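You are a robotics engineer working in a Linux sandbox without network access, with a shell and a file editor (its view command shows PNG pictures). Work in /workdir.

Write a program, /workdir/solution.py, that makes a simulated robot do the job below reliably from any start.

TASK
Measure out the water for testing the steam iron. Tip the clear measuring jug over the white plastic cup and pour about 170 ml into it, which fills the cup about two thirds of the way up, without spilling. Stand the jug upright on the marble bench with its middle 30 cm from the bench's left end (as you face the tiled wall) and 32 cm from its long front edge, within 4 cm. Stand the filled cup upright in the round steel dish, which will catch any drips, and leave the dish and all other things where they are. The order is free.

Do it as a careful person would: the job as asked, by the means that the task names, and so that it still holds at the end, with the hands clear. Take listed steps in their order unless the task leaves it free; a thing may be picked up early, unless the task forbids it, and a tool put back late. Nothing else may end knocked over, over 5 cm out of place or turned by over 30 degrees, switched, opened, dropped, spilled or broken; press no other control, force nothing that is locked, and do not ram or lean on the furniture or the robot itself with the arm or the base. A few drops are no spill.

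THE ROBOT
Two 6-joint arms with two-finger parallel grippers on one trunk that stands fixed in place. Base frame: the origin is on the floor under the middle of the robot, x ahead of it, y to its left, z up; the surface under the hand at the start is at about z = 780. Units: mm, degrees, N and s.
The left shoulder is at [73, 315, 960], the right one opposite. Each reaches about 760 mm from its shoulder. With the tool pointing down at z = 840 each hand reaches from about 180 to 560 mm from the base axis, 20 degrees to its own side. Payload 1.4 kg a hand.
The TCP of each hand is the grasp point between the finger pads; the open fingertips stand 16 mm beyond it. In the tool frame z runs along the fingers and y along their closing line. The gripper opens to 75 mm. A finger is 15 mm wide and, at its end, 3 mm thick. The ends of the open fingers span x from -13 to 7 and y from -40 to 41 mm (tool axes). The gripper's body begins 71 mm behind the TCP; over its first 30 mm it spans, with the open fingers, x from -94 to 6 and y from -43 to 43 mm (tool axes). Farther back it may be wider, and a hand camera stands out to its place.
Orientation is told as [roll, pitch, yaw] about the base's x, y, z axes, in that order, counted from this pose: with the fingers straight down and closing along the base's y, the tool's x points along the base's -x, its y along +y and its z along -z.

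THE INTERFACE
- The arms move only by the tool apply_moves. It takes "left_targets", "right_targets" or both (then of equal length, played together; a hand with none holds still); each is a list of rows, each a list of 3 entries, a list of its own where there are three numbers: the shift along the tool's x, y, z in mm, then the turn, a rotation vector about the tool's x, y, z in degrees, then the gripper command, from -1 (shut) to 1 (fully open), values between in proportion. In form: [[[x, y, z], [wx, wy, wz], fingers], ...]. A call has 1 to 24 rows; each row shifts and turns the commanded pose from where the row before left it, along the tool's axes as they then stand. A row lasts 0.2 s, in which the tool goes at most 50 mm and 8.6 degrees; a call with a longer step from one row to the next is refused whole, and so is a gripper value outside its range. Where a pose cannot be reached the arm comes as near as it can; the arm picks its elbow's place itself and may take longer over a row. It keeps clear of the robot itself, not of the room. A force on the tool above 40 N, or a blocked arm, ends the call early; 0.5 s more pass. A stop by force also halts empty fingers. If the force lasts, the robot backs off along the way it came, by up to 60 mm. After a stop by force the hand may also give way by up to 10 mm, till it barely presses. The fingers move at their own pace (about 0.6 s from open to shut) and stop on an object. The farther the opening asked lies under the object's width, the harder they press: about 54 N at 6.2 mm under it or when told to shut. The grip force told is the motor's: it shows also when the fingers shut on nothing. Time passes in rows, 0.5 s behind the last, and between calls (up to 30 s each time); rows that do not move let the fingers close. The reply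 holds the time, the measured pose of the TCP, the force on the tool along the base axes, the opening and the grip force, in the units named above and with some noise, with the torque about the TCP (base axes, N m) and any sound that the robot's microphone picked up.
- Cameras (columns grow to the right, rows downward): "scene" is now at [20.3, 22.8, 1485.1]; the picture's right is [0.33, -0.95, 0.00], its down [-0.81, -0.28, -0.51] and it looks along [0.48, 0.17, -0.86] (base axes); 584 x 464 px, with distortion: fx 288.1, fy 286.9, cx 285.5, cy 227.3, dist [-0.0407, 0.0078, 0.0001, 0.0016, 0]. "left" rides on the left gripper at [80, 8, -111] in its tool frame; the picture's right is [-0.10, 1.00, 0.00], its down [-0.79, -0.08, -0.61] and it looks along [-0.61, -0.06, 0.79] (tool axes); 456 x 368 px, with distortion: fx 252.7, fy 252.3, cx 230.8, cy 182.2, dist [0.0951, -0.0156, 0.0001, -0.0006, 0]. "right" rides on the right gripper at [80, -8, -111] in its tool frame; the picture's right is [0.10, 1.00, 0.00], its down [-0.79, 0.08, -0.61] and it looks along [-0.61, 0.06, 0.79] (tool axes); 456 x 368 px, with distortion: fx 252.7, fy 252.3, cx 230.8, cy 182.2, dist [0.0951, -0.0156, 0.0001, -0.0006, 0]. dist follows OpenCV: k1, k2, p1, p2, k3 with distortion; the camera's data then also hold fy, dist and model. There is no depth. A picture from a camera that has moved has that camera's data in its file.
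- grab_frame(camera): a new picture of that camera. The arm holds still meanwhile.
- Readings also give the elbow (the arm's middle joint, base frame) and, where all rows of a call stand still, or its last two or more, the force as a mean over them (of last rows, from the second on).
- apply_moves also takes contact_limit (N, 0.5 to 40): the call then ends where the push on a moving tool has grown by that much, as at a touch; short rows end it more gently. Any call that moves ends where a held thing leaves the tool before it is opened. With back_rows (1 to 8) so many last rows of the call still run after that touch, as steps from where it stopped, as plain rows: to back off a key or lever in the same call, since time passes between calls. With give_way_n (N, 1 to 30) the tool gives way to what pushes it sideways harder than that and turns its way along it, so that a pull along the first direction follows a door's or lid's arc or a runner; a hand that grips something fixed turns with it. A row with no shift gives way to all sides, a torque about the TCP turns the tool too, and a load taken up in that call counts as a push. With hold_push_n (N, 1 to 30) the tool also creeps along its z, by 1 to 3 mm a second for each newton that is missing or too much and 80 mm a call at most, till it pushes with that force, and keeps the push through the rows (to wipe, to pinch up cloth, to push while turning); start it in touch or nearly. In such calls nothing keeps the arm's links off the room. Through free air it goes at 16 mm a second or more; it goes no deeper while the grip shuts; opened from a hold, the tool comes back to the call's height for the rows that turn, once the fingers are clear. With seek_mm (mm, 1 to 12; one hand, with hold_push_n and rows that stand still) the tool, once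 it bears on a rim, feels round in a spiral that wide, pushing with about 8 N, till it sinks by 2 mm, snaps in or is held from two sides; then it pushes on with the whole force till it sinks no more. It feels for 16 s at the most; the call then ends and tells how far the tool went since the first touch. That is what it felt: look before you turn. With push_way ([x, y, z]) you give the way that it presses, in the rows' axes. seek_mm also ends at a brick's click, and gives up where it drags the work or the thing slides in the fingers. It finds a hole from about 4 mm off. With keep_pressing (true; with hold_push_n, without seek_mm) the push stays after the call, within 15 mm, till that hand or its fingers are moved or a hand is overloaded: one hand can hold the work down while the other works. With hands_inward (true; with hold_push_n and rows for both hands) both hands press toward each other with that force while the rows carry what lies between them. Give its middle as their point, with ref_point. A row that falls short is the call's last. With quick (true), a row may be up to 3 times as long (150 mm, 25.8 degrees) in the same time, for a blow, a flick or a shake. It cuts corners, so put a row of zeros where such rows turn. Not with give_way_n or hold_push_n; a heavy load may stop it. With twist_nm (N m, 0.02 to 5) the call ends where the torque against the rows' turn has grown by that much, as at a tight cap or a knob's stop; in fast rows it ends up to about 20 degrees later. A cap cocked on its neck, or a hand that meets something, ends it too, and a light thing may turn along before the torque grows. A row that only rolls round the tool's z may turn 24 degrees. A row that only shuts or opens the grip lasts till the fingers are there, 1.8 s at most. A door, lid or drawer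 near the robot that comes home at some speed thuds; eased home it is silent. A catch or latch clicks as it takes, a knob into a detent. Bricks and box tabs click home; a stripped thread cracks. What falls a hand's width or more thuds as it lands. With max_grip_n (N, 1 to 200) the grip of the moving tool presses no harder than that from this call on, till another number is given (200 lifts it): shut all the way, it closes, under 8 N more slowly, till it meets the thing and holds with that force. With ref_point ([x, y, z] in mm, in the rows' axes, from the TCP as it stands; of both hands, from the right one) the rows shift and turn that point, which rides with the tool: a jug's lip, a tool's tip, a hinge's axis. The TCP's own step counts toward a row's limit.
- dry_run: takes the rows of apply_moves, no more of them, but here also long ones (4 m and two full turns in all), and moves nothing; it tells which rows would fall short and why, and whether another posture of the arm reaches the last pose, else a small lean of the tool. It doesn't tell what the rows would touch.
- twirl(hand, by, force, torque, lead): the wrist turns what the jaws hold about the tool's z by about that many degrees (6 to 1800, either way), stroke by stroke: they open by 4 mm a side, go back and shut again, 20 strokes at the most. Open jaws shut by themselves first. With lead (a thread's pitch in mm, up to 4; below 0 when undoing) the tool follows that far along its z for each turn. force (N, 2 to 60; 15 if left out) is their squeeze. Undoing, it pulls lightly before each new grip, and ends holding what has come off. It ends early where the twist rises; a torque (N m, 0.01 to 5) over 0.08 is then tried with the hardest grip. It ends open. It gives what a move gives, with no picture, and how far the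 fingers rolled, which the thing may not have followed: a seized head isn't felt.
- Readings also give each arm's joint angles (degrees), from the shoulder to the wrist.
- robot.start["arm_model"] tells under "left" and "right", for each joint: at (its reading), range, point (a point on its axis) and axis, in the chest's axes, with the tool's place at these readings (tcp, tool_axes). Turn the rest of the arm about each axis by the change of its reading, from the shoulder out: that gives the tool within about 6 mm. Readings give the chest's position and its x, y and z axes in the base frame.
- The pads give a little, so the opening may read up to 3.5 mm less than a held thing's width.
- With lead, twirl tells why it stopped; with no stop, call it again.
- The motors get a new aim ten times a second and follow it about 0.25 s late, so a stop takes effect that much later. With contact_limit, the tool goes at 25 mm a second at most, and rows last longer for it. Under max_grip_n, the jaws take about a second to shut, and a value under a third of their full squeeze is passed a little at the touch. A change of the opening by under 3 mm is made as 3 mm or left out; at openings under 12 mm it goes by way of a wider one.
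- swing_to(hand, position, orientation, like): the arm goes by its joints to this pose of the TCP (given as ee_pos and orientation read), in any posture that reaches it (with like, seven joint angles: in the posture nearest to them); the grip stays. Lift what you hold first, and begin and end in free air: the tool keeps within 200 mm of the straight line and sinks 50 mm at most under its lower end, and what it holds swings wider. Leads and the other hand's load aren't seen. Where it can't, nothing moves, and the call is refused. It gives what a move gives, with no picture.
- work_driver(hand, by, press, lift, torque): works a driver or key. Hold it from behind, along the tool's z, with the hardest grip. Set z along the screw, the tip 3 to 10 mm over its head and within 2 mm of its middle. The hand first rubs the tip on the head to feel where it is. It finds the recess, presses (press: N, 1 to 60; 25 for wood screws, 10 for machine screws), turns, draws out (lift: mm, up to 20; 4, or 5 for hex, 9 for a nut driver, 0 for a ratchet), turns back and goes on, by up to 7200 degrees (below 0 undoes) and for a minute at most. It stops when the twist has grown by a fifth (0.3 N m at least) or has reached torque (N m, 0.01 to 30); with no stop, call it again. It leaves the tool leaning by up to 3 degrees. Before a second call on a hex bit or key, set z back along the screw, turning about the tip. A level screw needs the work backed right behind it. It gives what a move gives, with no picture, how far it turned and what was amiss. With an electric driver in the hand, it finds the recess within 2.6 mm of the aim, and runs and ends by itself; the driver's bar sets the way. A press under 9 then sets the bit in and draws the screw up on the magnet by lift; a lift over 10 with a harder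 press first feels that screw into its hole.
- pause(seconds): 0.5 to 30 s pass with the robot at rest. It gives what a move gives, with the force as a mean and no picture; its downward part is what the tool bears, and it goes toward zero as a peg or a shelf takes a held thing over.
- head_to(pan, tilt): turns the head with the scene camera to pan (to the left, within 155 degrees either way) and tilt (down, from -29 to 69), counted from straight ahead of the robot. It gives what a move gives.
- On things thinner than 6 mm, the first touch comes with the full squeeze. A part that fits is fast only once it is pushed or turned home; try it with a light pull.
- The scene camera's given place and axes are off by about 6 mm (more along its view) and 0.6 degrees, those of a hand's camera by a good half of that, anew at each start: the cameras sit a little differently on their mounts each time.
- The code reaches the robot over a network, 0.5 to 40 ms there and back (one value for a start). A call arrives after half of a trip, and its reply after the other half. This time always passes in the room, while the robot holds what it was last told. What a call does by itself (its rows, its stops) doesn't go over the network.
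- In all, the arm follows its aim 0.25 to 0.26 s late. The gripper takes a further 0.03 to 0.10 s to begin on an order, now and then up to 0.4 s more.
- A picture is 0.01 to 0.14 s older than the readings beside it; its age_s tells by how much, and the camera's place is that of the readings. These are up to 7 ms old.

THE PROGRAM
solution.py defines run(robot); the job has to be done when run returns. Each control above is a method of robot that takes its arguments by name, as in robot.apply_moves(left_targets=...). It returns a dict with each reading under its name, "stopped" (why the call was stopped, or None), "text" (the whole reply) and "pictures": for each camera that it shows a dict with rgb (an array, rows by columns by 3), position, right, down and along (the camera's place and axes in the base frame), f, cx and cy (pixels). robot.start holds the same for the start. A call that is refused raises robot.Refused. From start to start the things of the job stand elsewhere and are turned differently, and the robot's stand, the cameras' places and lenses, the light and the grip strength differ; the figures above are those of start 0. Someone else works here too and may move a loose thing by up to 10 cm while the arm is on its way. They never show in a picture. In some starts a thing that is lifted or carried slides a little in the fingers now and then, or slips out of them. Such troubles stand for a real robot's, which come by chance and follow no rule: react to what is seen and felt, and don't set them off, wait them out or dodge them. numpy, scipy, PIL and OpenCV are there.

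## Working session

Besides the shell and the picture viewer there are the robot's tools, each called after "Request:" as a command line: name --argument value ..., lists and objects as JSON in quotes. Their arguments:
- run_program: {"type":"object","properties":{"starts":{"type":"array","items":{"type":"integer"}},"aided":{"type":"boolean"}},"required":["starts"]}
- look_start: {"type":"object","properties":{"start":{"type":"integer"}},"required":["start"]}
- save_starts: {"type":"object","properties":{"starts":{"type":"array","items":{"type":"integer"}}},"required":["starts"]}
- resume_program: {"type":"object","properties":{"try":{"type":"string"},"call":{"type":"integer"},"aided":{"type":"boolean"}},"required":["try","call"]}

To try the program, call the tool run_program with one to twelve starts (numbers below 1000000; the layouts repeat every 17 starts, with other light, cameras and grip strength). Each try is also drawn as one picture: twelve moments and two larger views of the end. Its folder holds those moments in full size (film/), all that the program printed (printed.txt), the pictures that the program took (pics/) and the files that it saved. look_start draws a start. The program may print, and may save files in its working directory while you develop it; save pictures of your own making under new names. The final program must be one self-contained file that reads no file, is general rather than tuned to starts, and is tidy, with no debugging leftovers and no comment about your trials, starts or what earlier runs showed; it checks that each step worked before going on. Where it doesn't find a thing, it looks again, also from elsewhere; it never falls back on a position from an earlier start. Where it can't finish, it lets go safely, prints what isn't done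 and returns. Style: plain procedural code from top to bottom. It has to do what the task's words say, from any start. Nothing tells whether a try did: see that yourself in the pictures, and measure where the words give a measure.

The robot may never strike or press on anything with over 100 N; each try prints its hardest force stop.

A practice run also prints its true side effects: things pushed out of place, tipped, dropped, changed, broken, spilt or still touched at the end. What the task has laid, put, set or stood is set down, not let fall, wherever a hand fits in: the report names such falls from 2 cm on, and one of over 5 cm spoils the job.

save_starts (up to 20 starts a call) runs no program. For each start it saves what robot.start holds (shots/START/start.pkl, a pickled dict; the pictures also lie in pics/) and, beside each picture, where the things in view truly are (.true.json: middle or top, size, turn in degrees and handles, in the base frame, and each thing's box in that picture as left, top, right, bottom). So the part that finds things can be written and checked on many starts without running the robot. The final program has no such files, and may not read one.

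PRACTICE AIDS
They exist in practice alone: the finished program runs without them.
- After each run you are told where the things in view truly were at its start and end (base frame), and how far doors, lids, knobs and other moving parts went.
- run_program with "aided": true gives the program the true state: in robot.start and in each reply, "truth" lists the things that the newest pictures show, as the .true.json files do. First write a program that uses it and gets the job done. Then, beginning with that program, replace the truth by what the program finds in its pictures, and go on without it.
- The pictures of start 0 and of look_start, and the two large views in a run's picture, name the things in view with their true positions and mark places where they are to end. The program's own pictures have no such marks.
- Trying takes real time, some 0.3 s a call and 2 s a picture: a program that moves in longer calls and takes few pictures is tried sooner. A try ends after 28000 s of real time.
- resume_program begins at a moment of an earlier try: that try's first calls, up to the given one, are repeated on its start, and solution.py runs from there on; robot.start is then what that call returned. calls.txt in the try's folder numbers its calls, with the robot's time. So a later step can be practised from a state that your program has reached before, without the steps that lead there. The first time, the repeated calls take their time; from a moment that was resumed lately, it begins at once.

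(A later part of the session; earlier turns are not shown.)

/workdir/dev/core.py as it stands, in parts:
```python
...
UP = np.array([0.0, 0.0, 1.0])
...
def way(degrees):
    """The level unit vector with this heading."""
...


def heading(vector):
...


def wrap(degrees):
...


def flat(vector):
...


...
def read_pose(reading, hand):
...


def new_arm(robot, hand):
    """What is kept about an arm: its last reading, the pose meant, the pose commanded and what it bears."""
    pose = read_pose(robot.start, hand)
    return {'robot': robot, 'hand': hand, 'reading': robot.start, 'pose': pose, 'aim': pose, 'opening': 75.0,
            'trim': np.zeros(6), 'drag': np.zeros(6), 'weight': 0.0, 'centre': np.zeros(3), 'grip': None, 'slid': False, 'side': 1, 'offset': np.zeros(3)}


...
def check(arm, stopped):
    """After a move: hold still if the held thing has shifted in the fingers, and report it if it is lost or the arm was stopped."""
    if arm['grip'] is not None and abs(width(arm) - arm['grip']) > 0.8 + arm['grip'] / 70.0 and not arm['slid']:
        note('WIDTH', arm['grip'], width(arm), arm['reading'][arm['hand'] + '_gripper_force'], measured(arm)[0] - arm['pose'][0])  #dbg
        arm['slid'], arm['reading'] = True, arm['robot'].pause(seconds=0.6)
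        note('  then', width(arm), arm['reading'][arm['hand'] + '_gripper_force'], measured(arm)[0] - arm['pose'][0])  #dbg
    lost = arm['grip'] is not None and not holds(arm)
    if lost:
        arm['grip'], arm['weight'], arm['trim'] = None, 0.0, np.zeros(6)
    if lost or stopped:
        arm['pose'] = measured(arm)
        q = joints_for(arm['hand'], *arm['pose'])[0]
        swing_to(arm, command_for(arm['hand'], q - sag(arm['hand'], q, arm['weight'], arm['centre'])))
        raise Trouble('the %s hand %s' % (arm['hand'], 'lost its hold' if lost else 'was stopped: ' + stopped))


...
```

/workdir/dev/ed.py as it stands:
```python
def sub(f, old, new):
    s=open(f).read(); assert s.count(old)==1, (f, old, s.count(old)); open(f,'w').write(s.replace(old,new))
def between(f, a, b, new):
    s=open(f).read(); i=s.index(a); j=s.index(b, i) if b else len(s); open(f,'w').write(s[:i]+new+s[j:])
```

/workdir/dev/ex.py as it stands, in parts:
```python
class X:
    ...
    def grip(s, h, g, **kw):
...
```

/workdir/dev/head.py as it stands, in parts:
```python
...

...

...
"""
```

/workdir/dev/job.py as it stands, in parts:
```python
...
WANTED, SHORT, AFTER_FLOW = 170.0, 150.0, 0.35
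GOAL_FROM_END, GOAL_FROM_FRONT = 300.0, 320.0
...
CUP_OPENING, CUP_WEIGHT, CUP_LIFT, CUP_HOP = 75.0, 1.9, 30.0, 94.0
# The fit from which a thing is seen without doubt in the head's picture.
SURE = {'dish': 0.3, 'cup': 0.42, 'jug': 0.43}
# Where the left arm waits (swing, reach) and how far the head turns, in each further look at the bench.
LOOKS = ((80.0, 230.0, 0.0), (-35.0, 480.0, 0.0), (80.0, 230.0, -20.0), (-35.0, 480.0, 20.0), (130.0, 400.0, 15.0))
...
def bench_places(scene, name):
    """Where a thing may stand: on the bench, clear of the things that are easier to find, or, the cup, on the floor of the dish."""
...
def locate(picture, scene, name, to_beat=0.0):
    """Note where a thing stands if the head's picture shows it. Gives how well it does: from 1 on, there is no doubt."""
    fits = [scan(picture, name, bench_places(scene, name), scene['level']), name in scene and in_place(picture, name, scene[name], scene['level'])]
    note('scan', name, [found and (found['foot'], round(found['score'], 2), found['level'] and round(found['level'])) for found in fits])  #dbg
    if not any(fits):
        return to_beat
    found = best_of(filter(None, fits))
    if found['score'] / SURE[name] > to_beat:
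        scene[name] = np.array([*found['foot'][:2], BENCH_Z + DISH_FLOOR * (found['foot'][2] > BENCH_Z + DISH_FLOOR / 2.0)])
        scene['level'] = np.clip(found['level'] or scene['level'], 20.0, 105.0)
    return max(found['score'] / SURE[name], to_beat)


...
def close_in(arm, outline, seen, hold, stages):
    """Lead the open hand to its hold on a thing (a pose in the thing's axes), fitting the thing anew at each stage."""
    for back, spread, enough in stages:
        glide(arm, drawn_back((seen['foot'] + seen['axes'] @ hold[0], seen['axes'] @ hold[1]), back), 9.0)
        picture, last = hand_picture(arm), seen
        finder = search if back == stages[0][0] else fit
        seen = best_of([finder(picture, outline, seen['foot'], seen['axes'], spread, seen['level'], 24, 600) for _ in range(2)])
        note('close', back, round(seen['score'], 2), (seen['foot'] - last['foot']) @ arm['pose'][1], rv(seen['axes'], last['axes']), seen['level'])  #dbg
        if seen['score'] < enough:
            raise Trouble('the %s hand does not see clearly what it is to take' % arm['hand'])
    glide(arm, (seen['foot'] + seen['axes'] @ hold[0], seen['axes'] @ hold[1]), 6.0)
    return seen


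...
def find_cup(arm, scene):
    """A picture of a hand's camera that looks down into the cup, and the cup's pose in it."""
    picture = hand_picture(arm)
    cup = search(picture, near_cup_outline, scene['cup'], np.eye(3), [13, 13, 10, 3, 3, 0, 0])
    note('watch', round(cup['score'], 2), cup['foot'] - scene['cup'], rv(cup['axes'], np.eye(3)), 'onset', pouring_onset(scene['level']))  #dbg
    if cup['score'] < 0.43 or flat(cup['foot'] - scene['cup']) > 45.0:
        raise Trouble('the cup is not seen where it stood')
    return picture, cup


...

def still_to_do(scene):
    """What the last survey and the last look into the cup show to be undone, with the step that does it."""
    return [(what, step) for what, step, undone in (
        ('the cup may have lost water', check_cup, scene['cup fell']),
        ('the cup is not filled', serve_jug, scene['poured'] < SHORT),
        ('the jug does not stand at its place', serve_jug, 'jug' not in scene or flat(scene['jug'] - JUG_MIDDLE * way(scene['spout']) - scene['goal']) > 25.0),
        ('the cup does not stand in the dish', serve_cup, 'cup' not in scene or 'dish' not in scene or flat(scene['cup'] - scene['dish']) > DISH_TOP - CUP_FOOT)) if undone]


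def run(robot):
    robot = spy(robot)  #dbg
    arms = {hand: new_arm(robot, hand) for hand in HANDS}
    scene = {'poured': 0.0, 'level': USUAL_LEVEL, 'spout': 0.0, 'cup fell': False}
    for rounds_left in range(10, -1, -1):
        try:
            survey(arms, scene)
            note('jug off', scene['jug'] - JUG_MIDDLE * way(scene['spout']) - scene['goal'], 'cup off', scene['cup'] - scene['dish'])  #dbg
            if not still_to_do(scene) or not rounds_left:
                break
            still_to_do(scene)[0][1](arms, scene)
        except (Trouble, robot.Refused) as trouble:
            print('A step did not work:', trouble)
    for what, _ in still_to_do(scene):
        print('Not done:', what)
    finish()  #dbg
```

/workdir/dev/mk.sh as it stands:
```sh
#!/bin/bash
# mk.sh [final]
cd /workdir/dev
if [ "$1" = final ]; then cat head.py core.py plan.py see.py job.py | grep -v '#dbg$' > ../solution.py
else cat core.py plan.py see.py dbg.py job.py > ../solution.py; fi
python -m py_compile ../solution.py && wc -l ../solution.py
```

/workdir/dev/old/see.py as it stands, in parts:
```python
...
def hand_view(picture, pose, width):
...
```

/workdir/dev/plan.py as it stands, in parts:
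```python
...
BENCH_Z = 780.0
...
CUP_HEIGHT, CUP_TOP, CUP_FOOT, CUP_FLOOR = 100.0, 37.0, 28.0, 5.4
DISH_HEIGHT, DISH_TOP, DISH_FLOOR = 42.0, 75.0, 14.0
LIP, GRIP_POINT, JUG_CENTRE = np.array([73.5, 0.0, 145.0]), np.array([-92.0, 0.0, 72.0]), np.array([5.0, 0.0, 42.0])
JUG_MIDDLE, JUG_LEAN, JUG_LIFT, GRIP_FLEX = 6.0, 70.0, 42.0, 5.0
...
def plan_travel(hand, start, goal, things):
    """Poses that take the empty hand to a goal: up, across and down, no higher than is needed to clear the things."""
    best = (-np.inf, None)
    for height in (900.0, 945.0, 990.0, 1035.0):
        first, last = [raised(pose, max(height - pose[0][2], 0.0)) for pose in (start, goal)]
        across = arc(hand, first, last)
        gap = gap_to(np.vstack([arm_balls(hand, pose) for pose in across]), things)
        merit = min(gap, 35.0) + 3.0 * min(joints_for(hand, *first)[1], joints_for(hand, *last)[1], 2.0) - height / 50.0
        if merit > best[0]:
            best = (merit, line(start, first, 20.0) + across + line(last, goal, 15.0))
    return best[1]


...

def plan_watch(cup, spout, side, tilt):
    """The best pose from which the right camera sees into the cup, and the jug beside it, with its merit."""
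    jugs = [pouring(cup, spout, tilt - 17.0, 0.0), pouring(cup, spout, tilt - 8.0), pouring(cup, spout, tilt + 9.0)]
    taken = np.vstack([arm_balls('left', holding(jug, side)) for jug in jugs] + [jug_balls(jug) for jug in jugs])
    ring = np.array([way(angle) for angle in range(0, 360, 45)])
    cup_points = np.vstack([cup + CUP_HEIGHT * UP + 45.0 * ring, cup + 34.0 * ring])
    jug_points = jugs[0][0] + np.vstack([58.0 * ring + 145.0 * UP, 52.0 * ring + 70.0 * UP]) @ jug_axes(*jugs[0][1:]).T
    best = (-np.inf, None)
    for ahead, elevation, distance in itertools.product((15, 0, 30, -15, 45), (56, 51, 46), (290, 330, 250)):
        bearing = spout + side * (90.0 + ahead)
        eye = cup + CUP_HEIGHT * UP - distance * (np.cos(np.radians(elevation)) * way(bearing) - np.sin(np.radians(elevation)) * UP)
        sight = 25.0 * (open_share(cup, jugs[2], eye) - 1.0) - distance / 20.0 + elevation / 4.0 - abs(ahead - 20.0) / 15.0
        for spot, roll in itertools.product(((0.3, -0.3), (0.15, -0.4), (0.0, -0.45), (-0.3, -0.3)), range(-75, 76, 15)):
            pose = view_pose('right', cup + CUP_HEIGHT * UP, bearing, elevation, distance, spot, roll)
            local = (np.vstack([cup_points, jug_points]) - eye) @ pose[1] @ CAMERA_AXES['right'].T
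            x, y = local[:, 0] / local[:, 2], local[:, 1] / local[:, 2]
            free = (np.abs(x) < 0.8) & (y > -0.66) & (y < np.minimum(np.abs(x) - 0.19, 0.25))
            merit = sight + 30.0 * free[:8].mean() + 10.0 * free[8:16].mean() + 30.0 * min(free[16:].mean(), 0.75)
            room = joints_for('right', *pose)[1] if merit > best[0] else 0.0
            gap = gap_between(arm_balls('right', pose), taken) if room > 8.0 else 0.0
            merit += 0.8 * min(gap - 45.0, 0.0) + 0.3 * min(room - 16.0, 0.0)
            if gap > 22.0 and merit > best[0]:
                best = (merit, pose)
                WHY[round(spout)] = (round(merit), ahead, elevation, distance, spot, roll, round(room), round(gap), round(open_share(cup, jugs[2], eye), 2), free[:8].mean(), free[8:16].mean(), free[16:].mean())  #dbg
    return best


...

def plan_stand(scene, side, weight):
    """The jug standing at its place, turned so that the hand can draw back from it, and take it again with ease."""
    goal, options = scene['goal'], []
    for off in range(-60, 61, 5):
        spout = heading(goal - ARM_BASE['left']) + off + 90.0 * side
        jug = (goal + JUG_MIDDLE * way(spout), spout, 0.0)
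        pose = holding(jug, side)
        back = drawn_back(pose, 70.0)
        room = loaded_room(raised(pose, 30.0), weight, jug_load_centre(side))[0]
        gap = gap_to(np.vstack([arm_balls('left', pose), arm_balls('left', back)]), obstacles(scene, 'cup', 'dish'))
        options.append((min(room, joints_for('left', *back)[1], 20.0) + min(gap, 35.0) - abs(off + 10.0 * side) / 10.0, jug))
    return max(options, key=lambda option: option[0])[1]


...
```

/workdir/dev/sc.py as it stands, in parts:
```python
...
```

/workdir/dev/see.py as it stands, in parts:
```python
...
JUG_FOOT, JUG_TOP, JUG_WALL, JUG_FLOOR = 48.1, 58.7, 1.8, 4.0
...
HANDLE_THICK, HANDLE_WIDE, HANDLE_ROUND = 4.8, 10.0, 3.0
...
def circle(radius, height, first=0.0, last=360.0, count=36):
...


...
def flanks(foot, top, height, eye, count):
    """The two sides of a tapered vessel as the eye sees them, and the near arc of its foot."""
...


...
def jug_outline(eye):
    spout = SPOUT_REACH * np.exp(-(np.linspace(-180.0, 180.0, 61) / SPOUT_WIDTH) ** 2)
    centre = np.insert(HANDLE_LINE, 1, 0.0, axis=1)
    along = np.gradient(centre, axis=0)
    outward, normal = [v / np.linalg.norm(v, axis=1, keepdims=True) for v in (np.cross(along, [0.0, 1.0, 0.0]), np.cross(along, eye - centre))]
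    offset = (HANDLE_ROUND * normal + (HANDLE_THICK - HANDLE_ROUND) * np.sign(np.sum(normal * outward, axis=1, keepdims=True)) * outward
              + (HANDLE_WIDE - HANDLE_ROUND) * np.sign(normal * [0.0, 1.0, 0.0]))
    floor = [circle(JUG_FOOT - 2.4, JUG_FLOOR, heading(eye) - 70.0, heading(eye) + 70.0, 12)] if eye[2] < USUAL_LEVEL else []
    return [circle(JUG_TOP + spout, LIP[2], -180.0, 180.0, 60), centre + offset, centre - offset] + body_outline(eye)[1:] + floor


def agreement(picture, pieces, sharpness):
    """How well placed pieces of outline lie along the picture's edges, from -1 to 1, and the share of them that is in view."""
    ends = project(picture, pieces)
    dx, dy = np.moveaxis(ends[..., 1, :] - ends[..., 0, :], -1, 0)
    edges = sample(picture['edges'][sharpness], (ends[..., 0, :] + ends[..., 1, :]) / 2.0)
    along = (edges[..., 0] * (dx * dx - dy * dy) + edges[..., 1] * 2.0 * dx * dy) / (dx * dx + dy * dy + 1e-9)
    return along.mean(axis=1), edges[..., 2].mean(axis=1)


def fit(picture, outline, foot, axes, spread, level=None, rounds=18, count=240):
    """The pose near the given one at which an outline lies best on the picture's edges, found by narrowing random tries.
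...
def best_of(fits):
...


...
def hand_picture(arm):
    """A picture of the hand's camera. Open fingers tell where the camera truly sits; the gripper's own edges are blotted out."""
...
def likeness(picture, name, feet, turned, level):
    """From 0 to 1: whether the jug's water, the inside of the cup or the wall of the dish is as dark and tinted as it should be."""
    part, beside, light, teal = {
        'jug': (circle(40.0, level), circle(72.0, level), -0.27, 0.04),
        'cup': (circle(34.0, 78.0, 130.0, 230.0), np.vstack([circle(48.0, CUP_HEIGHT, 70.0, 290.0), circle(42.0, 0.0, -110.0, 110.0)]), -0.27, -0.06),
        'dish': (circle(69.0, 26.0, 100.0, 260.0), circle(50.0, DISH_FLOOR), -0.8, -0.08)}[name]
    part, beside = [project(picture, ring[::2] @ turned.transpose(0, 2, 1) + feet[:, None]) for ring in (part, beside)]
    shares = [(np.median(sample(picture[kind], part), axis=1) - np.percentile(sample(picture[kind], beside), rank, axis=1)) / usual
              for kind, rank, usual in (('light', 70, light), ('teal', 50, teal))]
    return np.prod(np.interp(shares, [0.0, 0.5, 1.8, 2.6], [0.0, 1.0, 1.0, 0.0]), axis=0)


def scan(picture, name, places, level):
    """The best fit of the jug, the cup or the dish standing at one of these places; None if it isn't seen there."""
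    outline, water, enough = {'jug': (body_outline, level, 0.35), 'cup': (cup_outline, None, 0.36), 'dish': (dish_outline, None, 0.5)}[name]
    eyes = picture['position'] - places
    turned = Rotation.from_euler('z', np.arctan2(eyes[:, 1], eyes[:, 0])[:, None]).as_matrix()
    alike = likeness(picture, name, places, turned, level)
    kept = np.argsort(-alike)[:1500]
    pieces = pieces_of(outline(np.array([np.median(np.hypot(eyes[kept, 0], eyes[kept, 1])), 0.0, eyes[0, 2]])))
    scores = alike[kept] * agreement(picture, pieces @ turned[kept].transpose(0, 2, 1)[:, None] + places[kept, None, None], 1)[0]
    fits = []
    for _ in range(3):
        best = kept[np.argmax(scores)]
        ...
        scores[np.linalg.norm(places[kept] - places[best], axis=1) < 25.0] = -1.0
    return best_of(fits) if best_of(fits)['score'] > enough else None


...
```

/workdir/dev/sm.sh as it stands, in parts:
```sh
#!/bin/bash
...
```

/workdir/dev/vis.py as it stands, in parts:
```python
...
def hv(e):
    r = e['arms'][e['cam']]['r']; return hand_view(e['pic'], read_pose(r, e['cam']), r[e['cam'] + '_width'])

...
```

```bash
cd /workdir/dev; python - <<'E'
from ed import *
sub('vis.py', "return hand_view(e['pic'], read_pose(r, e['cam']), r[e['cam'] + '_width'])", "return hand_picture({'hand': e['cam'], 'reading': r, 'robot': type('R', (), {'grab_frame': staticmethod(lambda camera: {'pictures': {camera: e['pic']}})})})")
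sub('job.py', "        picture, last = hand_picture(arm), seen\n", "        picture = hand_picture(arm)\n        last = seen  #dbg\n")
E
awk 'length>135 && !/#dbg$/ {print FILENAME": "FNR": "$0}' core.py plan.py see.py job.py
```

```text
core.py: 98:     return point, np.column_stack([side, np.cross(along, side), along]), points, np.array([UP, across, across, across, -unrolled, along])
core.py: 124:             'trim': np.zeros(6), 'drag': np.zeros(6), 'weight': 0.0, 'centre': np.zeros(3), 'grip': None, 'slid': False, 'side': 1, 'offset': np.zeros(3)}
plan.py: 172:     wall = np.array([cup + 32.0 * way(heading(cup - eye) + angle) + height * UP for angle in range(-60, 61, 20) for height in (58.0, 74.0)])
plan.py: 173:     hull, wall = [np.float32(eye + (points - eye) * ((cup[2] + CUP_HEIGHT - eye[2]) / (points[:, 2:] - eye[2])))[:, :2] for points in (hull, wall)]
plan.py: 175:     return np.mean([cv2.pointPolygonTest(hull, point.tolist(), True) < -3.0 and flat(point - cup[:2]) < CUP_TOP - 3.0 for point in wall])
plan.py: 231:         ends.append(np.array([heading(reach), flat(reach), wrap(toward - heading(reach)), grip[2] - BENCH_Z - GRIP_POINT[2] - level, jug[2]]))
plan.py: 246:     for cost, level, bulge in sorted((level / 4.0 + np.linalg.norm(np.divide(bulge, [12.0, 35.0, 20.0])), level, bulge) for level, *bulge in ways):
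plan.py: 267:     lengths = np.maximum(np.linalg.norm(np.diff(points, axis=0), axis=1) / step, np.degrees((turns[1:] * turns[:-1].inv()).magnitude()) / spin)
see.py: 11: FINGER = np.array([[8.2, 25.0, -62.0], [3.7, 7.0, -4.0], [3.7, 3.7, 17.0], [-14.2, 1.0, 14.0], [-34.0, -1.3, -38.0], [5.0, 0.0, -70.0], [5.0, 27.0, -70.0]])
see.py: 26:     return {'position': np.array(picture['position'], float), 'lens': lens @ np.array([picture['right'], picture['down'], picture['along']]),
see.py: 67:     return [circle(CUP_TOP - 0.8, CUP_HEIGHT, heading(eye) - half, heading(eye) + half, int(half / 5.0))] + flanks(CUP_FOOT, CUP_TOP, CUP_HEIGHT - 3.0, eye, 10)
see.py: 72:     return [circle(radius, CUP_HEIGHT - 0.5, count=30) for radius in (34.5, 38.0)] + flanks(CUP_FOOT, CUP_TOP - 0.5, CUP_HEIGHT - 3.0, eye, 10)
see.py: 93:     outward, normal = [v / np.linalg.norm(v, axis=1, keepdims=True) for v in (np.cross(along, [0.0, 1.0, 0.0]), np.cross(along, eye - centre))]
see.py: 94:     offset = (HANDLE_ROUND * normal + (HANDLE_THICK - HANDLE_ROUND) * np.sign(np.sum(normal * outward, axis=1, keepdims=True)) * outward
see.py: 149:         fits.append(fit(picture, outline, camera + turns[best] @ (foot - camera), turns[best] @ axes, np.multiply(spread, 0.7), level, rounds, count))
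see.py: 161:     return best_of([fit(picture, jug_outline, body['foot'], turns[k], [3, 3, 3, 1.5, 1.5, 3, 2], body['level'], 12, 160) for k in peaks[:3]])
see.py: 181:     """The bench's front left corner, where two long edges of the light top meet, the heading of its depth and the jug's goal; empty if unsure."""
see.py: 197:             bench = {'corner': corner, 'depth': depth, 'goal': corner + GOAL_FROM_FRONT * way(depth) + GOAL_FROM_END * way(depth - 90.0)}
see.py: 205:         'cup': (circle(34.0, 78.0, 130.0, 230.0), np.vstack([circle(48.0, CUP_HEIGHT, 70.0, 290.0), circle(42.0, 0.0, -110.0, 110.0)]), -0.27, -0.06),
see.py: 215:     outline, water, enough = {'jug': (body_outline, level, 0.35), 'cup': (cup_outline, None, 0.36), 'dish': (dish_outline, None, 0.5)}[name]
see.py: 233:     outline, water, spread, enough = {'jug': (body_outline, level, 6, 0.45), 'cup': (cup_outline, None, 6, 0.45), 'dish': (dish_outline, None, 2, 0.25)}[name]
job.py: 62:     fits = [scan(picture, name, bench_places(scene, name), scene['level']), name in scene and in_place(picture, name, scene[name], scene['level'])]
job.py: 195:     """Bring the right camera to where it sees into the cup. Gives the spout's heading for pouring, and the cup as that camera sees it."""
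job.py: 353:     """Bring the cup over the place at which the tool would hold it in this pose, and set it down there; having slid, it lands early."""
job.py: 373:                  ((back, [13, 13, 10, 3, 3, 0, 0], 0.42), (45.0, [4, 4, 4, 1.5, 1.5, 0, 0], 0.38), (24.0, [2.5, 2.5, 2.5, 1, 1, 0, 0], 0.3)))
job.py: 407:         ('the jug does not stand at its place', serve_jug, 'jug' not in scene or flat(scene['jug'] - JUG_MIDDLE * way(scene['spout']) - scene['goal']) > 25.0),
job.py: 408:         ('the cup does not stand in the dish', serve_cup, 'cup' not in scene or 'dish' not in scene or flat(scene['cup'] - scene['dish']) > DISH_TOP - CUP_FOOT)) if undone]
```

```bash
cd /workdir/dev; python - <<'E'
from ed import *
sub('core.py', "    return point, np.column_stack([side, np.cross(along, side), along]), points, np.array([UP, across, across, across, -unrolled, along])",
 "    axes = np.column_stack([side, np.cross(along, side), along])\n    return point, axes, points, np.array([UP, across, across, across, -unrolled, along])")
sub('core.py', """    return {'robot': robot, 'hand': hand, 'reading': robot.start, 'pose': pose, 'aim': pose, 'opening': 75.0,
            'trim': np.zeros(6), 'drag': np.zeros(6), 'weight': 0.0, 'centre': np.zeros(3), 'grip': None, 'slid': False, 'side': 1, 'offset': np.zeros(3)}""",
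"""    return {'robot': robot, 'hand': hand, 'reading': robot.start, 'pose': pose, 'aim': pose, 'opening': 75.0,
            'trim': np.zeros(6), 'drag': np.zeros(6), 'offset': np.zeros(3),
            'weight': 0.0, 'centre': np.zeros(3), 'grip': None, 'slid': False, 'side': 1}""")
sub('core.py', '''"""After a move: hold still if the held thing has shifted in the fingers, and report it if it is lost or the arm was stopped."""''',
 '''"""After a move: where the held thing has shifted, feel again whether it is still held; report a loss or a stop of the arm."""''')
between('plan.py', "    wall = np.array([cup + 32.0", "def plan_watch", '''    wall = np.array([cup + 32.0 * way(heading(cup - eye) + angle) + height * UP
                     for angle in range(-60, 61, 20) for height in (58.0, 74.0)])
    drop = cup[2] + CUP_HEIGHT - eye[2]
    hull, wall = [np.float32(eye + (points - eye) * drop / (points[:, 2:] - eye[2]))[:, :2] for points in (hull, wall)]
    hull = cv2.convexHull(np.ascontiguousarray(hull))
    return np.mean([cv2.pointPolygonTest(hull, point.tolist(), True) < -3.0 and flat(point - cup[:2]) < CUP_TOP - 3.0
                    for point in wall])


''')
sub('plan.py', "        ends.append(np.array([heading(reach), flat(reach), wrap(toward - heading(reach)), grip[2] - BENCH_Z - GRIP_POINT[2] - level, jug[2]]))",
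 "        rise = grip[2] - BENCH_Z - GRIP_POINT[2] - level\n        ends.append(np.array([heading(reach), flat(reach), wrap(toward - heading(reach)), rise, jug[2]]))")
sub('plan.py', """    best = (-np.inf, None)
    for cost, level, bulge in sorted((level / 4.0 + np.linalg.norm(np.divide(bulge, [12.0, 35.0, 20.0])), level, bulge) for level, *bulge in ways):""",
"""    ways = sorted((level / 4.0 + np.linalg.norm(np.divide(bulge, [12.0, 35.0, 20.0])), level, bulge) for level, *bulge in ways)
    best = (-np.inf, None)
    for cost, level, bulge in ways:""")
between('plan.py', "    lengths = np.maximum(np.linalg.norm(np.diff", "def plan_stand", '''    angles = np.degrees((turns[1:] * turns[:-1].inv()).magnitude())
    lengths = np.maximum(np.linalg.norm(np.diff(points, axis=0), axis=1) / step, angles / spin)
    marks = np.concatenate([[0.0], np.cumsum(lengths + 1e-6)])
    picks = np.linspace(0.0, marks[-1], int(marks[-1]) + 2)[1:]
    points = np.column_stack([np.interp(picks, marks, column) for column in points.T])
    return list(zip(points, Slerp(marks, turns)(picks).as_matrix()))


''')
sub('see.py', "[-14.2, 1.0, 14.0], [-34.0, -1.3, -38.0], [5.0, 0.0, -70.0]", "[-14.2, 1.0, 14.0], [-34.0, -1.3, -38.0],\n                   [5.0, 0.0, -70.0]")
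sub('see.py', "np.array(picture['position'], float), 'lens'", "np.array(picture['position'], float),\n            'lens'")
sub('see.py', "    return [circle(CUP_TOP - 0.8, CUP_HEIGHT, heading(eye) - half, heading(eye) + half, int(half / 5.0))] + flanks(",
 "    rim = circle(CUP_TOP - 0.8, CUP_HEIGHT, heading(eye) - half, heading(eye) + half, int(half / 5.0))\n    return [rim] + flanks(")
sub('see.py', "    return [circle(radius, CUP_HEIGHT - 0.5, count=30) for radius in (34.5, 38.0)] + flanks(",
 "    rim = [circle(radius, CUP_HEIGHT - 0.5, count=30) for radius in (34.5, 38.0)]\n    return rim + flanks(")
between('see.py', "    outward, normal = [v /", "    floor = [circle(JUG_FOOT", '''    outward, normal = np.cross(along, [0.0, 1.0, 0.0]), np.cross(along, eye - centre)
    outward, normal = [vectors / np.linalg.norm(vectors, axis=1, keepdims=True) for vectors in (outward, normal)]
    facing = np.sign(np.sum(normal * outward, axis=1, keepdims=True))
    offset = (HANDLE_ROUND * normal + (HANDLE_THICK - HANDLE_ROUND) * facing * outward
              + (HANDLE_WIDE - HANDLE_ROUND) * np.sign(normal * [0.0, 1.0, 0.0]))
''')
sub('see.py', "        fits.append(fit(picture, outline, camera + turns[best] @ (foot - camera), turns[best] @ axes, np.multiply(spread, 0.7), level, rounds, count))",
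 "        swung = camera + turns[best] @ (foot - camera), turns[best] @ axes\n        fits.append(fit(picture, outline, *swung, np.multiply(spread, 0.7), level, rounds, count))")
sub('see.py', "body['level'], 12, 160) for k in peaks[:3]])", "body['level'], 12, 160)\n                    for k in peaks[:3]])")
sub('see.py', '''"""The bench's front left corner, where two long edges of the light top meet, the heading of its depth and the jug's goal; empty if unsure."""''',
 '''"""The bench's front left corner, where two long edges of its light top meet, the heading of its depth and the jug's goal.

    The result is empty if no such corner shows.
    """''')
sub('see.py', "            bench = {'corner': corner, 'depth': depth, 'goal': corner + GOAL_FROM_FRONT * way(depth) + GOAL_FROM_END * way(depth - 90.0)}",
 "            goal = corner + GOAL_FROM_FRONT * way(depth) + GOAL_FROM_END * way(depth - 90.0)\n            bench = {'corner': corner, 'depth': depth, 'goal': goal}")
sub('see.py', """    part, beside, light, teal = {""", """    round_cup = np.vstack([circle(48.0, CUP_HEIGHT, 70.0, 290.0), circle(42.0, 0.0, -110.0, 110.0)])
    part, beside, light, teal = {""")
sub('see.py', "np.vstack([circle(48.0, CUP_HEIGHT, 70.0, 290.0), circle(42.0, 0.0, -110.0, 110.0)]), -0.27, -0.06)", "round_cup, -0.27, -0.06)")
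sub('see.py', "    outline, water, enough = {'jug': (body_outline, level, 0.35), 'cup': (cup_outline, None, 0.36), 'dish': (dish_outline, None, 0.5)}[name]",
 "    outline, water = OUTLINES[name], level if name == 'jug' else None")
sub('see.py', "    return best_of(fits) if best_of(fits)['score'] > enough else None", "    return best_of(fits) if best_of(fits)['score'] > FOUND[name] else None")
sub('see.py', """    outline, water, spread, enough = {'jug': (body_outline, level, 6, 0.45), 'cup': (cup_outline, None, 6, 0.45), 'dish': (dish_outline, None, 2, 0.25)}[name]
    found = fit(picture, outline, place, np.eye(3), [spread, spread, 0, 0, 0, 0, 4], water)""",
"""    spread, enough = (2, 0.25) if name == 'dish' else (6, 0.45)
    found = fit(picture, OUTLINES[name], place, np.eye(3), [spread, spread, 0, 0, 0, 0, 4], level if name == 'jug' else None)""")
sub('see.py', "def agreement(picture, pieces, sharpness):", """# What the head's camera looks for, and the fit from which a thing counts as found, or as found without doubt.
OUTLINES = {'dish': dish_outline, 'cup': cup_outline, 'jug': body_outline}
FOUND = {'dish': 0.5, 'cup': 0.36, 'jug': 0.35}
SURE = {'dish': 0.3, 'cup': 0.42, 'jug': 0.43}


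def agreement(picture, pieces, sharpness):""")
sub('job.py', """# The fit from which a thing is seen without doubt in the head's picture.
SURE = {'dish': 0.3, 'cup': 0.42, 'jug': 0.43}
""", "")
sub('job.py', "    fits = [scan(picture, name, bench_places(scene, name), scene['level']), name in scene and", "    fits = [scan(picture, name, bench_places(scene, name), scene['level']),\n            name in scene and")
sub('job.py', '''"""Bring the right camera to where it sees into the cup. Gives the spout's heading for pouring, and the cup as that camera sees it."""''',
 '''"""Bring the right camera to where it sees into the cup. Gives the spout's heading for pouring, and the cup as seen from there."""''')
sub('job.py', '''"""Bring the cup over the place at which the tool would hold it in this pose, and set it down there; having slid, it lands early."""''',
 '''"""Set the cup down from above, where the tool holds it in this pose; one that has slid lands early, so that is felt for."""''')
sub('job.py', """(45.0, [4, 4, 4, 1.5, 1.5, 0, 0], 0.38), (24.0""", """(45.0, [4, 4, 4, 1.5, 1.5, 0, 0], 0.38),\n                  (24.0""")
between('job.py', "def still_to_do(scene):", "def run(robot)", '''def still_to_do(scene):
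    """What the last survey and the last look into the cup show to be undone, each with the step that does it."""
    surveyed = all(name in scene for name in OUTLINES)
    undone = []
    if scene['cup fell']:
        undone.append(('the cup may have lost water', check_cup))
    if scene['poured'] < SHORT:
        undone.append(('the cup is not filled', serve_jug))
    if not surveyed or flat(scene['jug'] - JUG_MIDDLE * way(scene['spout']) - scene['goal']) > 25.0:
        undone.append(('the jug does not stand at its place', serve_jug))
    if not surveyed or flat(scene['cup'] - scene['dish']) > DISH_TOP - CUP_FOOT:
        undone.append(('the cup does not stand in the dish', serve_cup))
    return undone


''')
E
./mk.sh; awk 'length>132 && !/#dbg$/ {print FILENAME": "FNR": "length}' core.py plan.py see.py job.py; sed -n '/^def lower_cup/,/^def serve_cup/p;/^def run/,$p' job.py
```

```text
1315 ../solution.py
plan.py: 215: 135
see.py: 19: 133
see.py: 251: 133
job.py: 52: 133
job.py: 194: 134
job.py: 217: 135
job.py: 376: 133
def lower_cup(right, pose):
    """Set the cup down from above, where the tool holds it in this pose; one that has slid lands early, so that is felt for."""
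    height = right['pose'][0][2] - pose[0][2]
    glide(right, raised(pose, height), 18.0)
    while height > -3.0 and not (right['slid'] and measured(right)[0][2] > right['pose'][0][2] + 8.0):
        height = max(min(height - 12.0, 42.0), -3.0) if right['slid'] or height > 50.0 else -3.0
        follow(right, line(right['pose'], raised(pose, height), 8.0 if height > 40.0 else 6.0), False)
        rep(right, 'cup down %.0f' % height)  #dbg
    right['weight'] = 0.0
    follow(right, [right['pose']], False)


def serve_cup(arms, scene):
def run(robot):
    robot = spy(robot)  #dbg
    arms = {hand: new_arm(robot, hand) for hand in HANDS}
    scene = {'poured': 0.0, 'level': USUAL_LEVEL, 'spout': 0.0, 'cup fell': False}
    for rounds_left in range(10, -1, -1):
        try:
            survey(arms, scene)
            note('jug off', scene['jug'] - JUG_MIDDLE * way(scene['spout']) - scene['goal'], 'cup off', scene['cup'] - scene['dish'])  #dbg
            if not still_to_do(scene) or not rounds_left:
                break
            still_to_do(scene)[0][1](arms, scene)
        except (Trouble, robot.Refused) as trouble:
            print('A step did not work:', trouble)
    for what, _ in still_to_do(scene):
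        print('Not done:', what)
    finish()  #dbg
```

```bash
cd /workdir/dev; python - <<'E'
from ed import *
sub('see.py', "# What the head's camera looks for, and the fit from which a thing counts as found, or as found without doubt.", "# What the head's camera looks for, the fit from which a scan has found it, and the fit from which no further look is needed.")
sub('job.py', '''"""Note where a thing stands if the head's picture shows it. Gives how well it does: from 1 on, there is no doubt."""''', '''"""Note where a thing stands if the head's picture shows it better than before. Gives how well: 1 or more is well enough."""''')
E
./mk.sh
```

```text
1315 ../solution.py
```

Request:
run_program --starts '[71,72,73,74,75,76,77,78,79,80,81,98]' --aided true

```text
start 71: the program ran to its end; ended at 193 s after 137 calls; force stops 0; side effects: none; picture: runs/065_start71/film.png
truly, at the start (base frame, mm): measuring jug middle [465.0, 337.0, 852.0], turned -130.0 degrees; plastic cup middle [479.0, 64.0, 830.0], turned 81.0 degrees; marble bench top top [710.0, 160.0, 780.0], turned -90.0 degrees; screw dish top [439.0, -106.0, 794.0], turned 5.0 degrees; steel parts dish middle [439.0, -106.0, 801.0], turned 5.0 degrees; iron heel cover middle [842.0, -393.0, 813.0], turned -112.0 degrees
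truly, at the end (base frame, mm): measuring jug middle [608.0, 257.0, 852.0], turned -99.0 degrees; plastic cup middle [441.0, -110.0, 844.0], turned 92.0 degrees; marble bench top top [710.0, 160.0, 780.0], turned -90.0 degrees
truly, parts that move: large fibre router front antenna turns from 4 (shut) to 95 (open) degrees: 4.4 at the start, 4.4 to 4.4 on the way, 4.4 at the end

start 72: the program ran to its end; ended at 203 s after 142 calls; force stops 0; side effects: none; picture: runs/065_start72/film.png
truly, at the start (base frame, mm): measuring jug middle [542.0, 297.0, 852.0], turned -71.0 degrees; plastic cup middle [526.0, 62.0, 830.0], turned -68.0 degrees; marble bench top top [710.0, 160.0, 780.0], turned -90.0 degrees; screw dish top [412.0, -232.0, 794.0], turned -121.0 degrees; steel parts dish middle [412.0, -232.0, 801.0], turned -121.0 degrees; iron heel cover middle [842.0, -393.0, 813.0], turned -112.0 degrees
truly, at the end (base frame, mm): measuring jug middle [596.0, 252.0, 852.0], turned -113.0 degrees; plastic cup middle [418.0, -240.0, 844.0], turned -61.0 degrees; marble bench top top [710.0, 160.0, 780.0], turned -90.0 degrees; screw dish top [412.0, -232.0, 794.0], turned -121.0 degrees
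truly, parts that move: large fibre router front antenna turns from 4 (shut) to 95 (open) degrees: 4.4 at the start, 4.4 to 4.4 on the way, 4.4 at the end; bit case lid turns from 0 (shut) to 165 (open) degrees: -0 at the start, -0 to -0 on the way, -0 at the end

start 73: the program ran to its end; ended at 335 s after 199 calls; force stops 0; side effects: none; picture: runs/065_start73/film.png
truly, at the start (base frame, mm): measuring jug middle [535.0, 290.0, 852.0], turned -82.0 degrees; plastic cup middle [482.0, 39.0, 830.0], turned 11.0 degrees; marble bench top top [710.0, 110.0, 780.0], turned -90.0 degrees; screw dish top [393.0, -173.0, 794.0], turned -89.0 degrees; steel parts dish middle [393.0, -173.0, 801.0], turned -89.0 degrees
truly, at the end (base frame, mm): measuring jug middle [595.0, 204.0, 852.0], turned -126.0 degrees; plastic cup middle [388.0, -176.0, 844.0], turned 30.0 degrees; marble bench top top [710.0, 110.0, 780.0], turned -90.0 degrees
truly, parts that move: large fibre router front antenna turns from 4 (shut) to 95 (open) degrees: 4.4 at the start, 4.4 to 4.4 on the way, 4.4 at the end

start 74: the program ran to its end; ended at 192 s after 138 calls; force stops 0; side effects: none; picture: runs/065_start74/film.png
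truly, at the start (base frame, mm): measuring jug middle [473.0, 254.0, 852.0], turned 49.0 degrees; plastic cup middle [383.0, -127.0, 830.0], turned -160.0 degrees; marble bench top top [710.0, 10.0, 780.0], turned -90.0 degrees; screw dish top [412.0, -332.0, 794.0], turned -83.0 degrees; steel parts dish middle [412.0, -332.0, 801.0], turned -83.0 degrees
truly, at the end (base frame, mm): measuring jug middle [609.0, 102.0, 852.0], turned 73.0 degrees; plastic cup middle [416.0, -333.0, 844.0], turned 102.0 degrees; marble bench top top [710.0, 10.0, 780.0], turned -90.0 degrees; screw dish top [412.0, -332.0, 794.0], turned -83.0 degrees; steel parts dish middle [412.0, -332.0, 801.0], turned -83.0 degrees
truly, parts that move: large fibre router front antenna turns from 4 (shut) to 95 (open) degrees: 4.4 at the start, 4.4 to 4.4 on the way, 4.4 at the end; bit case lid turns from 0 (shut) to 165 (open) degrees: -0 at the start, -0 to -0 on the way, -0 at the end

start 75: the program ran to its end; ended at 205 s after 147 calls; force stops 0; side effects: none; picture: runs/065_start75/film.png
truly, at the start (base frame, mm): measuring jug middle [514.0, 200.0, 852.0], turned -80.0 degrees; plastic cup middle [469.0, 2.0, 830.0], turned 72.0 degrees; marble bench top top [710.0, 110.0, 780.0], turned -90.0 degrees; screw dish top [442.0, -240.0, 794.0], turned 147.0 degrees; steel parts dish middle [442.0, -240.0, 801.0], turned 147.0 degrees
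truly, at the end (base frame, mm): measuring jug middle [611.0, 188.0, 852.0], turned -103.0 degrees; plastic cup middle [441.0, -239.0, 844.0], turned 15.0 degrees; marble bench top top [710.0, 110.0, 780.0], turned -90.0 degrees
truly, parts that move: large fibre router front antenna turns from 4 (shut) to 95 (open) degrees: 4.4 at the start, 4.4 to 4.4 on the way, 4.4 at the end; bit case lid turns from 0 (shut) to 165 (open) degrees: -0 at the start, -0 to -0 on the way, -0 at the end

start 76: the program ran to its end; ended at 191 s after 138 calls; force stops 0; side effects: none; picture: runs/065_start76/film.png
truly, at the start (base frame, mm): measuring jug middle [527.0, 253.0, 852.0], turned 99.0 degrees; plastic cup middle [451.0, -69.0, 830.0], turned -98.0 degrees; marble bench top top [810.0, 10.0, 780.0], turned -90.0 degrees; screw dish top [444.0, -238.0, 794.0], turned -10.0 degrees; steel parts dish middle [444.0, -238.0, 801.0], turned -10.0 degrees
truly, at the end (base frame, mm): measuring jug middle [692.0, 117.0, 852.0], turned 71.0 degrees; plastic cup middle [446.0, -241.0, 844.0], turned -97.0 degrees; marble bench top top [810.0, 10.0, 780.0], turned -90.0 degrees; screw dish top [444.0, -238.0, 794.0], turned -10.0 degrees
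truly, parts that move: large fibre router front antenna turns from 4 (shut) to 95 (open) degrees: 4.4 at the start, 4.4 to 4.4 on the way, 4.4 at the end

start 77: the program ran to its end; ended at 349 s after 211 calls; force stops 0; side effects: none; picture: runs/065_start77/film.png
truly, at the start (base frame, mm): measuring jug middle [574.0, 79.0, 852.0], turned 118.0 degrees; plastic cup middle [578.0, -133.0, 830.0], turned -106.0 degrees; marble bench top top [778.0, 226.0, 780.0], turned -45.0 degrees; screw dish top [744.0, -231.0, 794.0], turned -96.0 degrees; steel parts dish middle [744.0, -231.0, 801.0], turned -96.0 degrees
truly, at the end (base frame, mm): measuring jug middle [645.0, 215.0, 852.0], turned 89.0 degrees; plastic cup middle [739.0, -222.0, 844.0], turned -116.0 degrees; marble bench top top [778.0, 226.0, 780.0], turned -45.0 degrees
truly, parts that move: large fibre router front antenna turns from 4 (shut) to 95 (open) degrees: 4.4 at the start, 4.4 to 4.4 on the way, 4.4 at the end
A step did not work: the jug has slid in the fingers
A step did not work: the left hand lost its hold

start 78: the program ran to its end; ended at 212 s after 144 calls; force stops 0; side effects: none; picture: runs/065_start78/film.png
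truly, at the start (base frame, mm): measuring jug middle [453.0, 272.0, 852.0], turned -94.0 degrees; plastic cup middle [415.0, 98.0, 830.0], turned 126.0 degrees; marble bench top top [660.0, 160.0, 780.0], turned -90.0 degrees; screw dish top [364.0, -211.0, 794.0], turned 2.0 degrees; steel parts dish middle [364.0, -211.0, 801.0], turned 2.0 degrees; iron heel cover middle [792.0, -393.0, 813.0], turned -112.0 degrees; iron soleplate middle [763.0, -485.0, 815.0], turned 147.0 degrees; bit case lid middle [829.0, -250.0, 819.0], turned to -0.0 degrees (shut 0.0, open 165.0); screwdriver bit case middle [826.0, -242.0, 810.0], turned -63.0 degrees
truly, at the end (base frame, mm): measuring jug middle [548.0, 244.0, 852.0], turned -132.0 degrees; plastic cup middle [354.0, -210.0, 844.0], turned 139.0 degrees; marble bench top top [660.0, 160.0, 780.0], turned -90.0 degrees; steel parts dish middle [364.0, -211.0, 801.0], turned 2.0 degrees
truly, parts that move: bit case lid turns from 0 (shut) to 165 (open) degrees: -0 at the start, -0 to -0 on the way, -0 at the end; large fibre router front antenna turns from 4 (shut) to 95 (open) degrees: 4.4 at the start, 4.4 to 4.4 on the way, 4.4 at the end

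start 79: the program ran to its end; ended at 194 s after 137 calls; force stops 0; side effects: none; picture: runs/065_start79/film.png
truly, at the start (base frame, mm): measuring jug middle [422.0, 161.0, 852.0], turned -162.0 degrees; plastic cup middle [415.0, -47.0, 830.0], turned 115.0 degrees; marble bench top top [760.0, 60.0, 780.0], turned -90.0 degrees; screw dish top [509.0, -297.0, 794.0], turned -166.0 degrees; steel parts dish middle [509.0, -297.0, 801.0], turned -166.0 degrees
truly, at the end (base frame, mm): measuring jug middle [658.0, 147.0, 852.0], turned -108.0 degrees; plastic cup middle [512.0, -304.0, 844.0], turned 71.0 degrees; marble bench top top [760.0, 60.0, 780.0], turned -90.0 degrees; screw dish top [509.0, -297.0, 794.0], turned -166.0 degrees
truly, parts that move: large fibre router front antenna turns from 4 (shut) to 95 (open) degrees: 4.4 at the start, 4.4 to 4.4 on the way, 4.4 at the end; bit case lid turns from 0 (shut) to 165 (open) degrees: -0 at the start, -0 to -0 on the way, -0 at the end

start 80: the program ran to its end; ended at 193 s after 143 calls; force stops 0; side effects: none; picture: runs/065_start80/film.png
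truly, at the start (base frame, mm): measuring jug middle [512.0, 399.0, 852.0], turned 133.0 degrees; plastic cup middle [427.0, 83.0, 830.0], turned 139.0 degrees; marble bench top top [760.0, 160.0, 780.0], turned -90.0 degrees; screw dish top [434.0, -165.0, 794.0], turned -87.0 degrees; steel parts dish middle [434.0, -165.0, 801.0], turned -87.0 degrees
truly, at the end (base frame, mm): measuring jug middle [665.0, 251.0, 852.0], turned 94.0 degrees; plastic cup middle [441.0, -166.0, 844.0], turned 95.0 degrees; marble bench top top [760.0, 160.0, 780.0], turned -90.0 degrees; screw dish top [434.0, -165.0, 794.0], turned -87.0 degrees
truly, parts that move: large fibre router front antenna turns from 4 (shut) to 95 (open) degrees: 4.4 at the start, 4.4 to 4.4 on the way, 4.4 at the end

start 81: the program ran to its end; ended at 239 s after 166 calls; force stops 0; side effects: none; picture: runs/065_start81/film.png
truly, at the start (base frame, mm): measuring jug middle [127.0, 587.0, 852.0], turned 131.0 degrees; plastic cup middle [277.0, 202.0, 830.0], turned -39.0 degrees; screw dish top [456.0, 149.0, 794.0], turned -81.0 degrees; steel parts dish middle [456.0, 149.0, 801.0], turned -81.0 degrees; bit case lid middle [798.0, 444.0, 819.0], turned to -0.0 degrees (shut 0.0, open 165.0); screwdriver bit case middle [790.0, 448.0, 810.0], turned -18.0 degrees
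truly, at the end (base frame, mm): measuring jug middle [239.0, 609.0, 852.0], turned 124.0 degrees; plastic cup middle [451.0, 151.0, 844.0], turned -71.0 degrees; marble bench top top [389.0, 615.0, 780.0], turned -45.0 degrees
truly, parts that move: bit case lid turns from 0 (shut) to 165 (open) degrees: -0 at the start, -0 to -0 on the way, -0 at the end; large fibre router front antenna turns from 4 (shut) to 95 (open) degrees: 4.4 at the start, 4.4 to 4.4 on the way, 4.4 at the end

start 98: the program ran to its end; ended at 273 s after 181 calls; force stops 0; side effects: none; picture: runs/065_start98/film.png
truly, at the start (base frame, mm): measuring jug middle [127.0, 587.0, 852.0], turned 131.0 degrees; plastic cup middle [277.0, 202.0, 830.0], turned -39.0 degrees; screw dish top [456.0, 149.0, 794.0], turned -81.0 degrees; steel parts dish middle [456.0, 149.0, 801.0], turned -81.0 degrees
truly, at the end (base frame, mm): measuring jug middle [248.0, 609.0, 852.0], turned 125.0 degrees; plastic cup middle [456.0, 148.0, 844.0], turned -77.0 degrees; marble bench top top [389.0, 615.0, 780.0], turned -45.0 degrees
truly, parts that move: large fibre router front antenna turns from 4 (shut) to 95 (open) degrees: 4.4 at the start, 4.4 to 4.4 on the way, 4.4 at the end; bit case lid turns from 0 (shut) to 165 (open) degrees: -0 at the start, -0 to -0 on the way, -0 at the end
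```

```bash
cd /workdir/dev; ./sm.sh 065; python sc.py 065 | xargs
```

```text
065_start71: 172 | close 0.57 0.5 0.68 0.69 0.65 | over 0.61 | watch 0.61 | jugfit 0.46 cupfit 0.53
065_start72: 177 | close 0.44 0.39 0.71 0.66 0.65 | over 0.5 | watch 0.67 | jugfit 0.49 cupfit 0.55
065_start73: 177 | close 0.51 0.46 0.65 0.67 0.68 | over 0.56 | watch 0.67 | jugfit 0.47 cupfit 0.52
     ANCHOR left [ 4.4 -4.2  3.2 -1.5 -5.3  1. ]
065_start74: 170 | close 0.59 0.58 0.65 0.65 0.66 | over 0.58 | watch 0.71 | jugfit 0.41 cupfit 0.61
065_start75: 177 | close 0.53 0.43 0.64 0.67 0.63 | over 0.58 | watch 0.66 | jugfit 0.45 cupfit 0.51
065_start76: 175 | close 0.54 0.51 0.7 0.69 0.78 | over 0.55 | watch 0.71 | jugfit 0.43 cupfit 0.59
065_start77: 175 | close 0.58 0.64 0.61 0.62 0.58 0.53 0.68 0.67 0.69 | over 0.62 0.59 0.63 | watch 0.71 0.71 0.72 | jugfit 0.41 cupfit 0.65
     WIDTH 9.60 19.20 1.40 [-0.8 -1.3 -6.3]
     TRUE [[584.0, 71.0, 853.0], 113.0, 1] slid True
     A step did not work: the jug has slid in the fingers
     WIDTH 9.60 20.40 4.00 [ 3.  -1.3  2. ]
     STOP swing_to stopped (left hand): the held thing left the tool; the commanded pose is now the measured one
     A step did not work: the left hand lost its hold
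065_start78: 172 | close 0.59 0.46 0.74 0.69 0.68 | over 0.6 | watch 0.65 | jugfit 0.41 cupfit 0.54
065_start79: 170 | close 0.53 0.39 0.66 0.73 0.7 | over 0.54 | watch 0.7 | jugfit 0.45 cupfit 0.64
     ANCHOR left [ 6.9 -5.9  5.   0.1 -6.3  2.6]
065_start80: 164 | close 0.55 0.6 0.69 0.74 0.72 | over 0.56 | watch 0.73 | jugfit 0.35 cupfit 0.64
065_start81: 175 | close 0.45 0.48 0.71 0.71 0.69 | over 0.48 | watch 0.6 | jugfit 0.37 cupfit 0.56
065_start98: 170 | close 0.46 0.5 0.73 0.73 0.69 | over 0.52 | watch 0.66 | jugfit 0.44 cupfit 0.60
3 71: 0.46/1 0.47/1 0.47/1 4 72: 0.47/1 0.52/1 0.50/1 5 73: 0.42/5 0.42/5 0.43/5 6 74: 0.61/1 0.55/1 0.55/1 7 75: 0.50/1 0.49/1 0.50/1 8 76: 0.48/1 0.54/1 0.54/1 9 77: 0.54/1 0.53/1 0.51/1 0.52/1 0.53/1 10 78: 0.49/1 0.53/1 0.53/1 11 79: 0.48/1 0.51/1 0.51/1 12 80: 0.52/1 0.49/1 0.49/1 13 81: 0.46/2 0.48/2 0.48/2 | 98: 0.54/2 0.58/2 0.57/2
```

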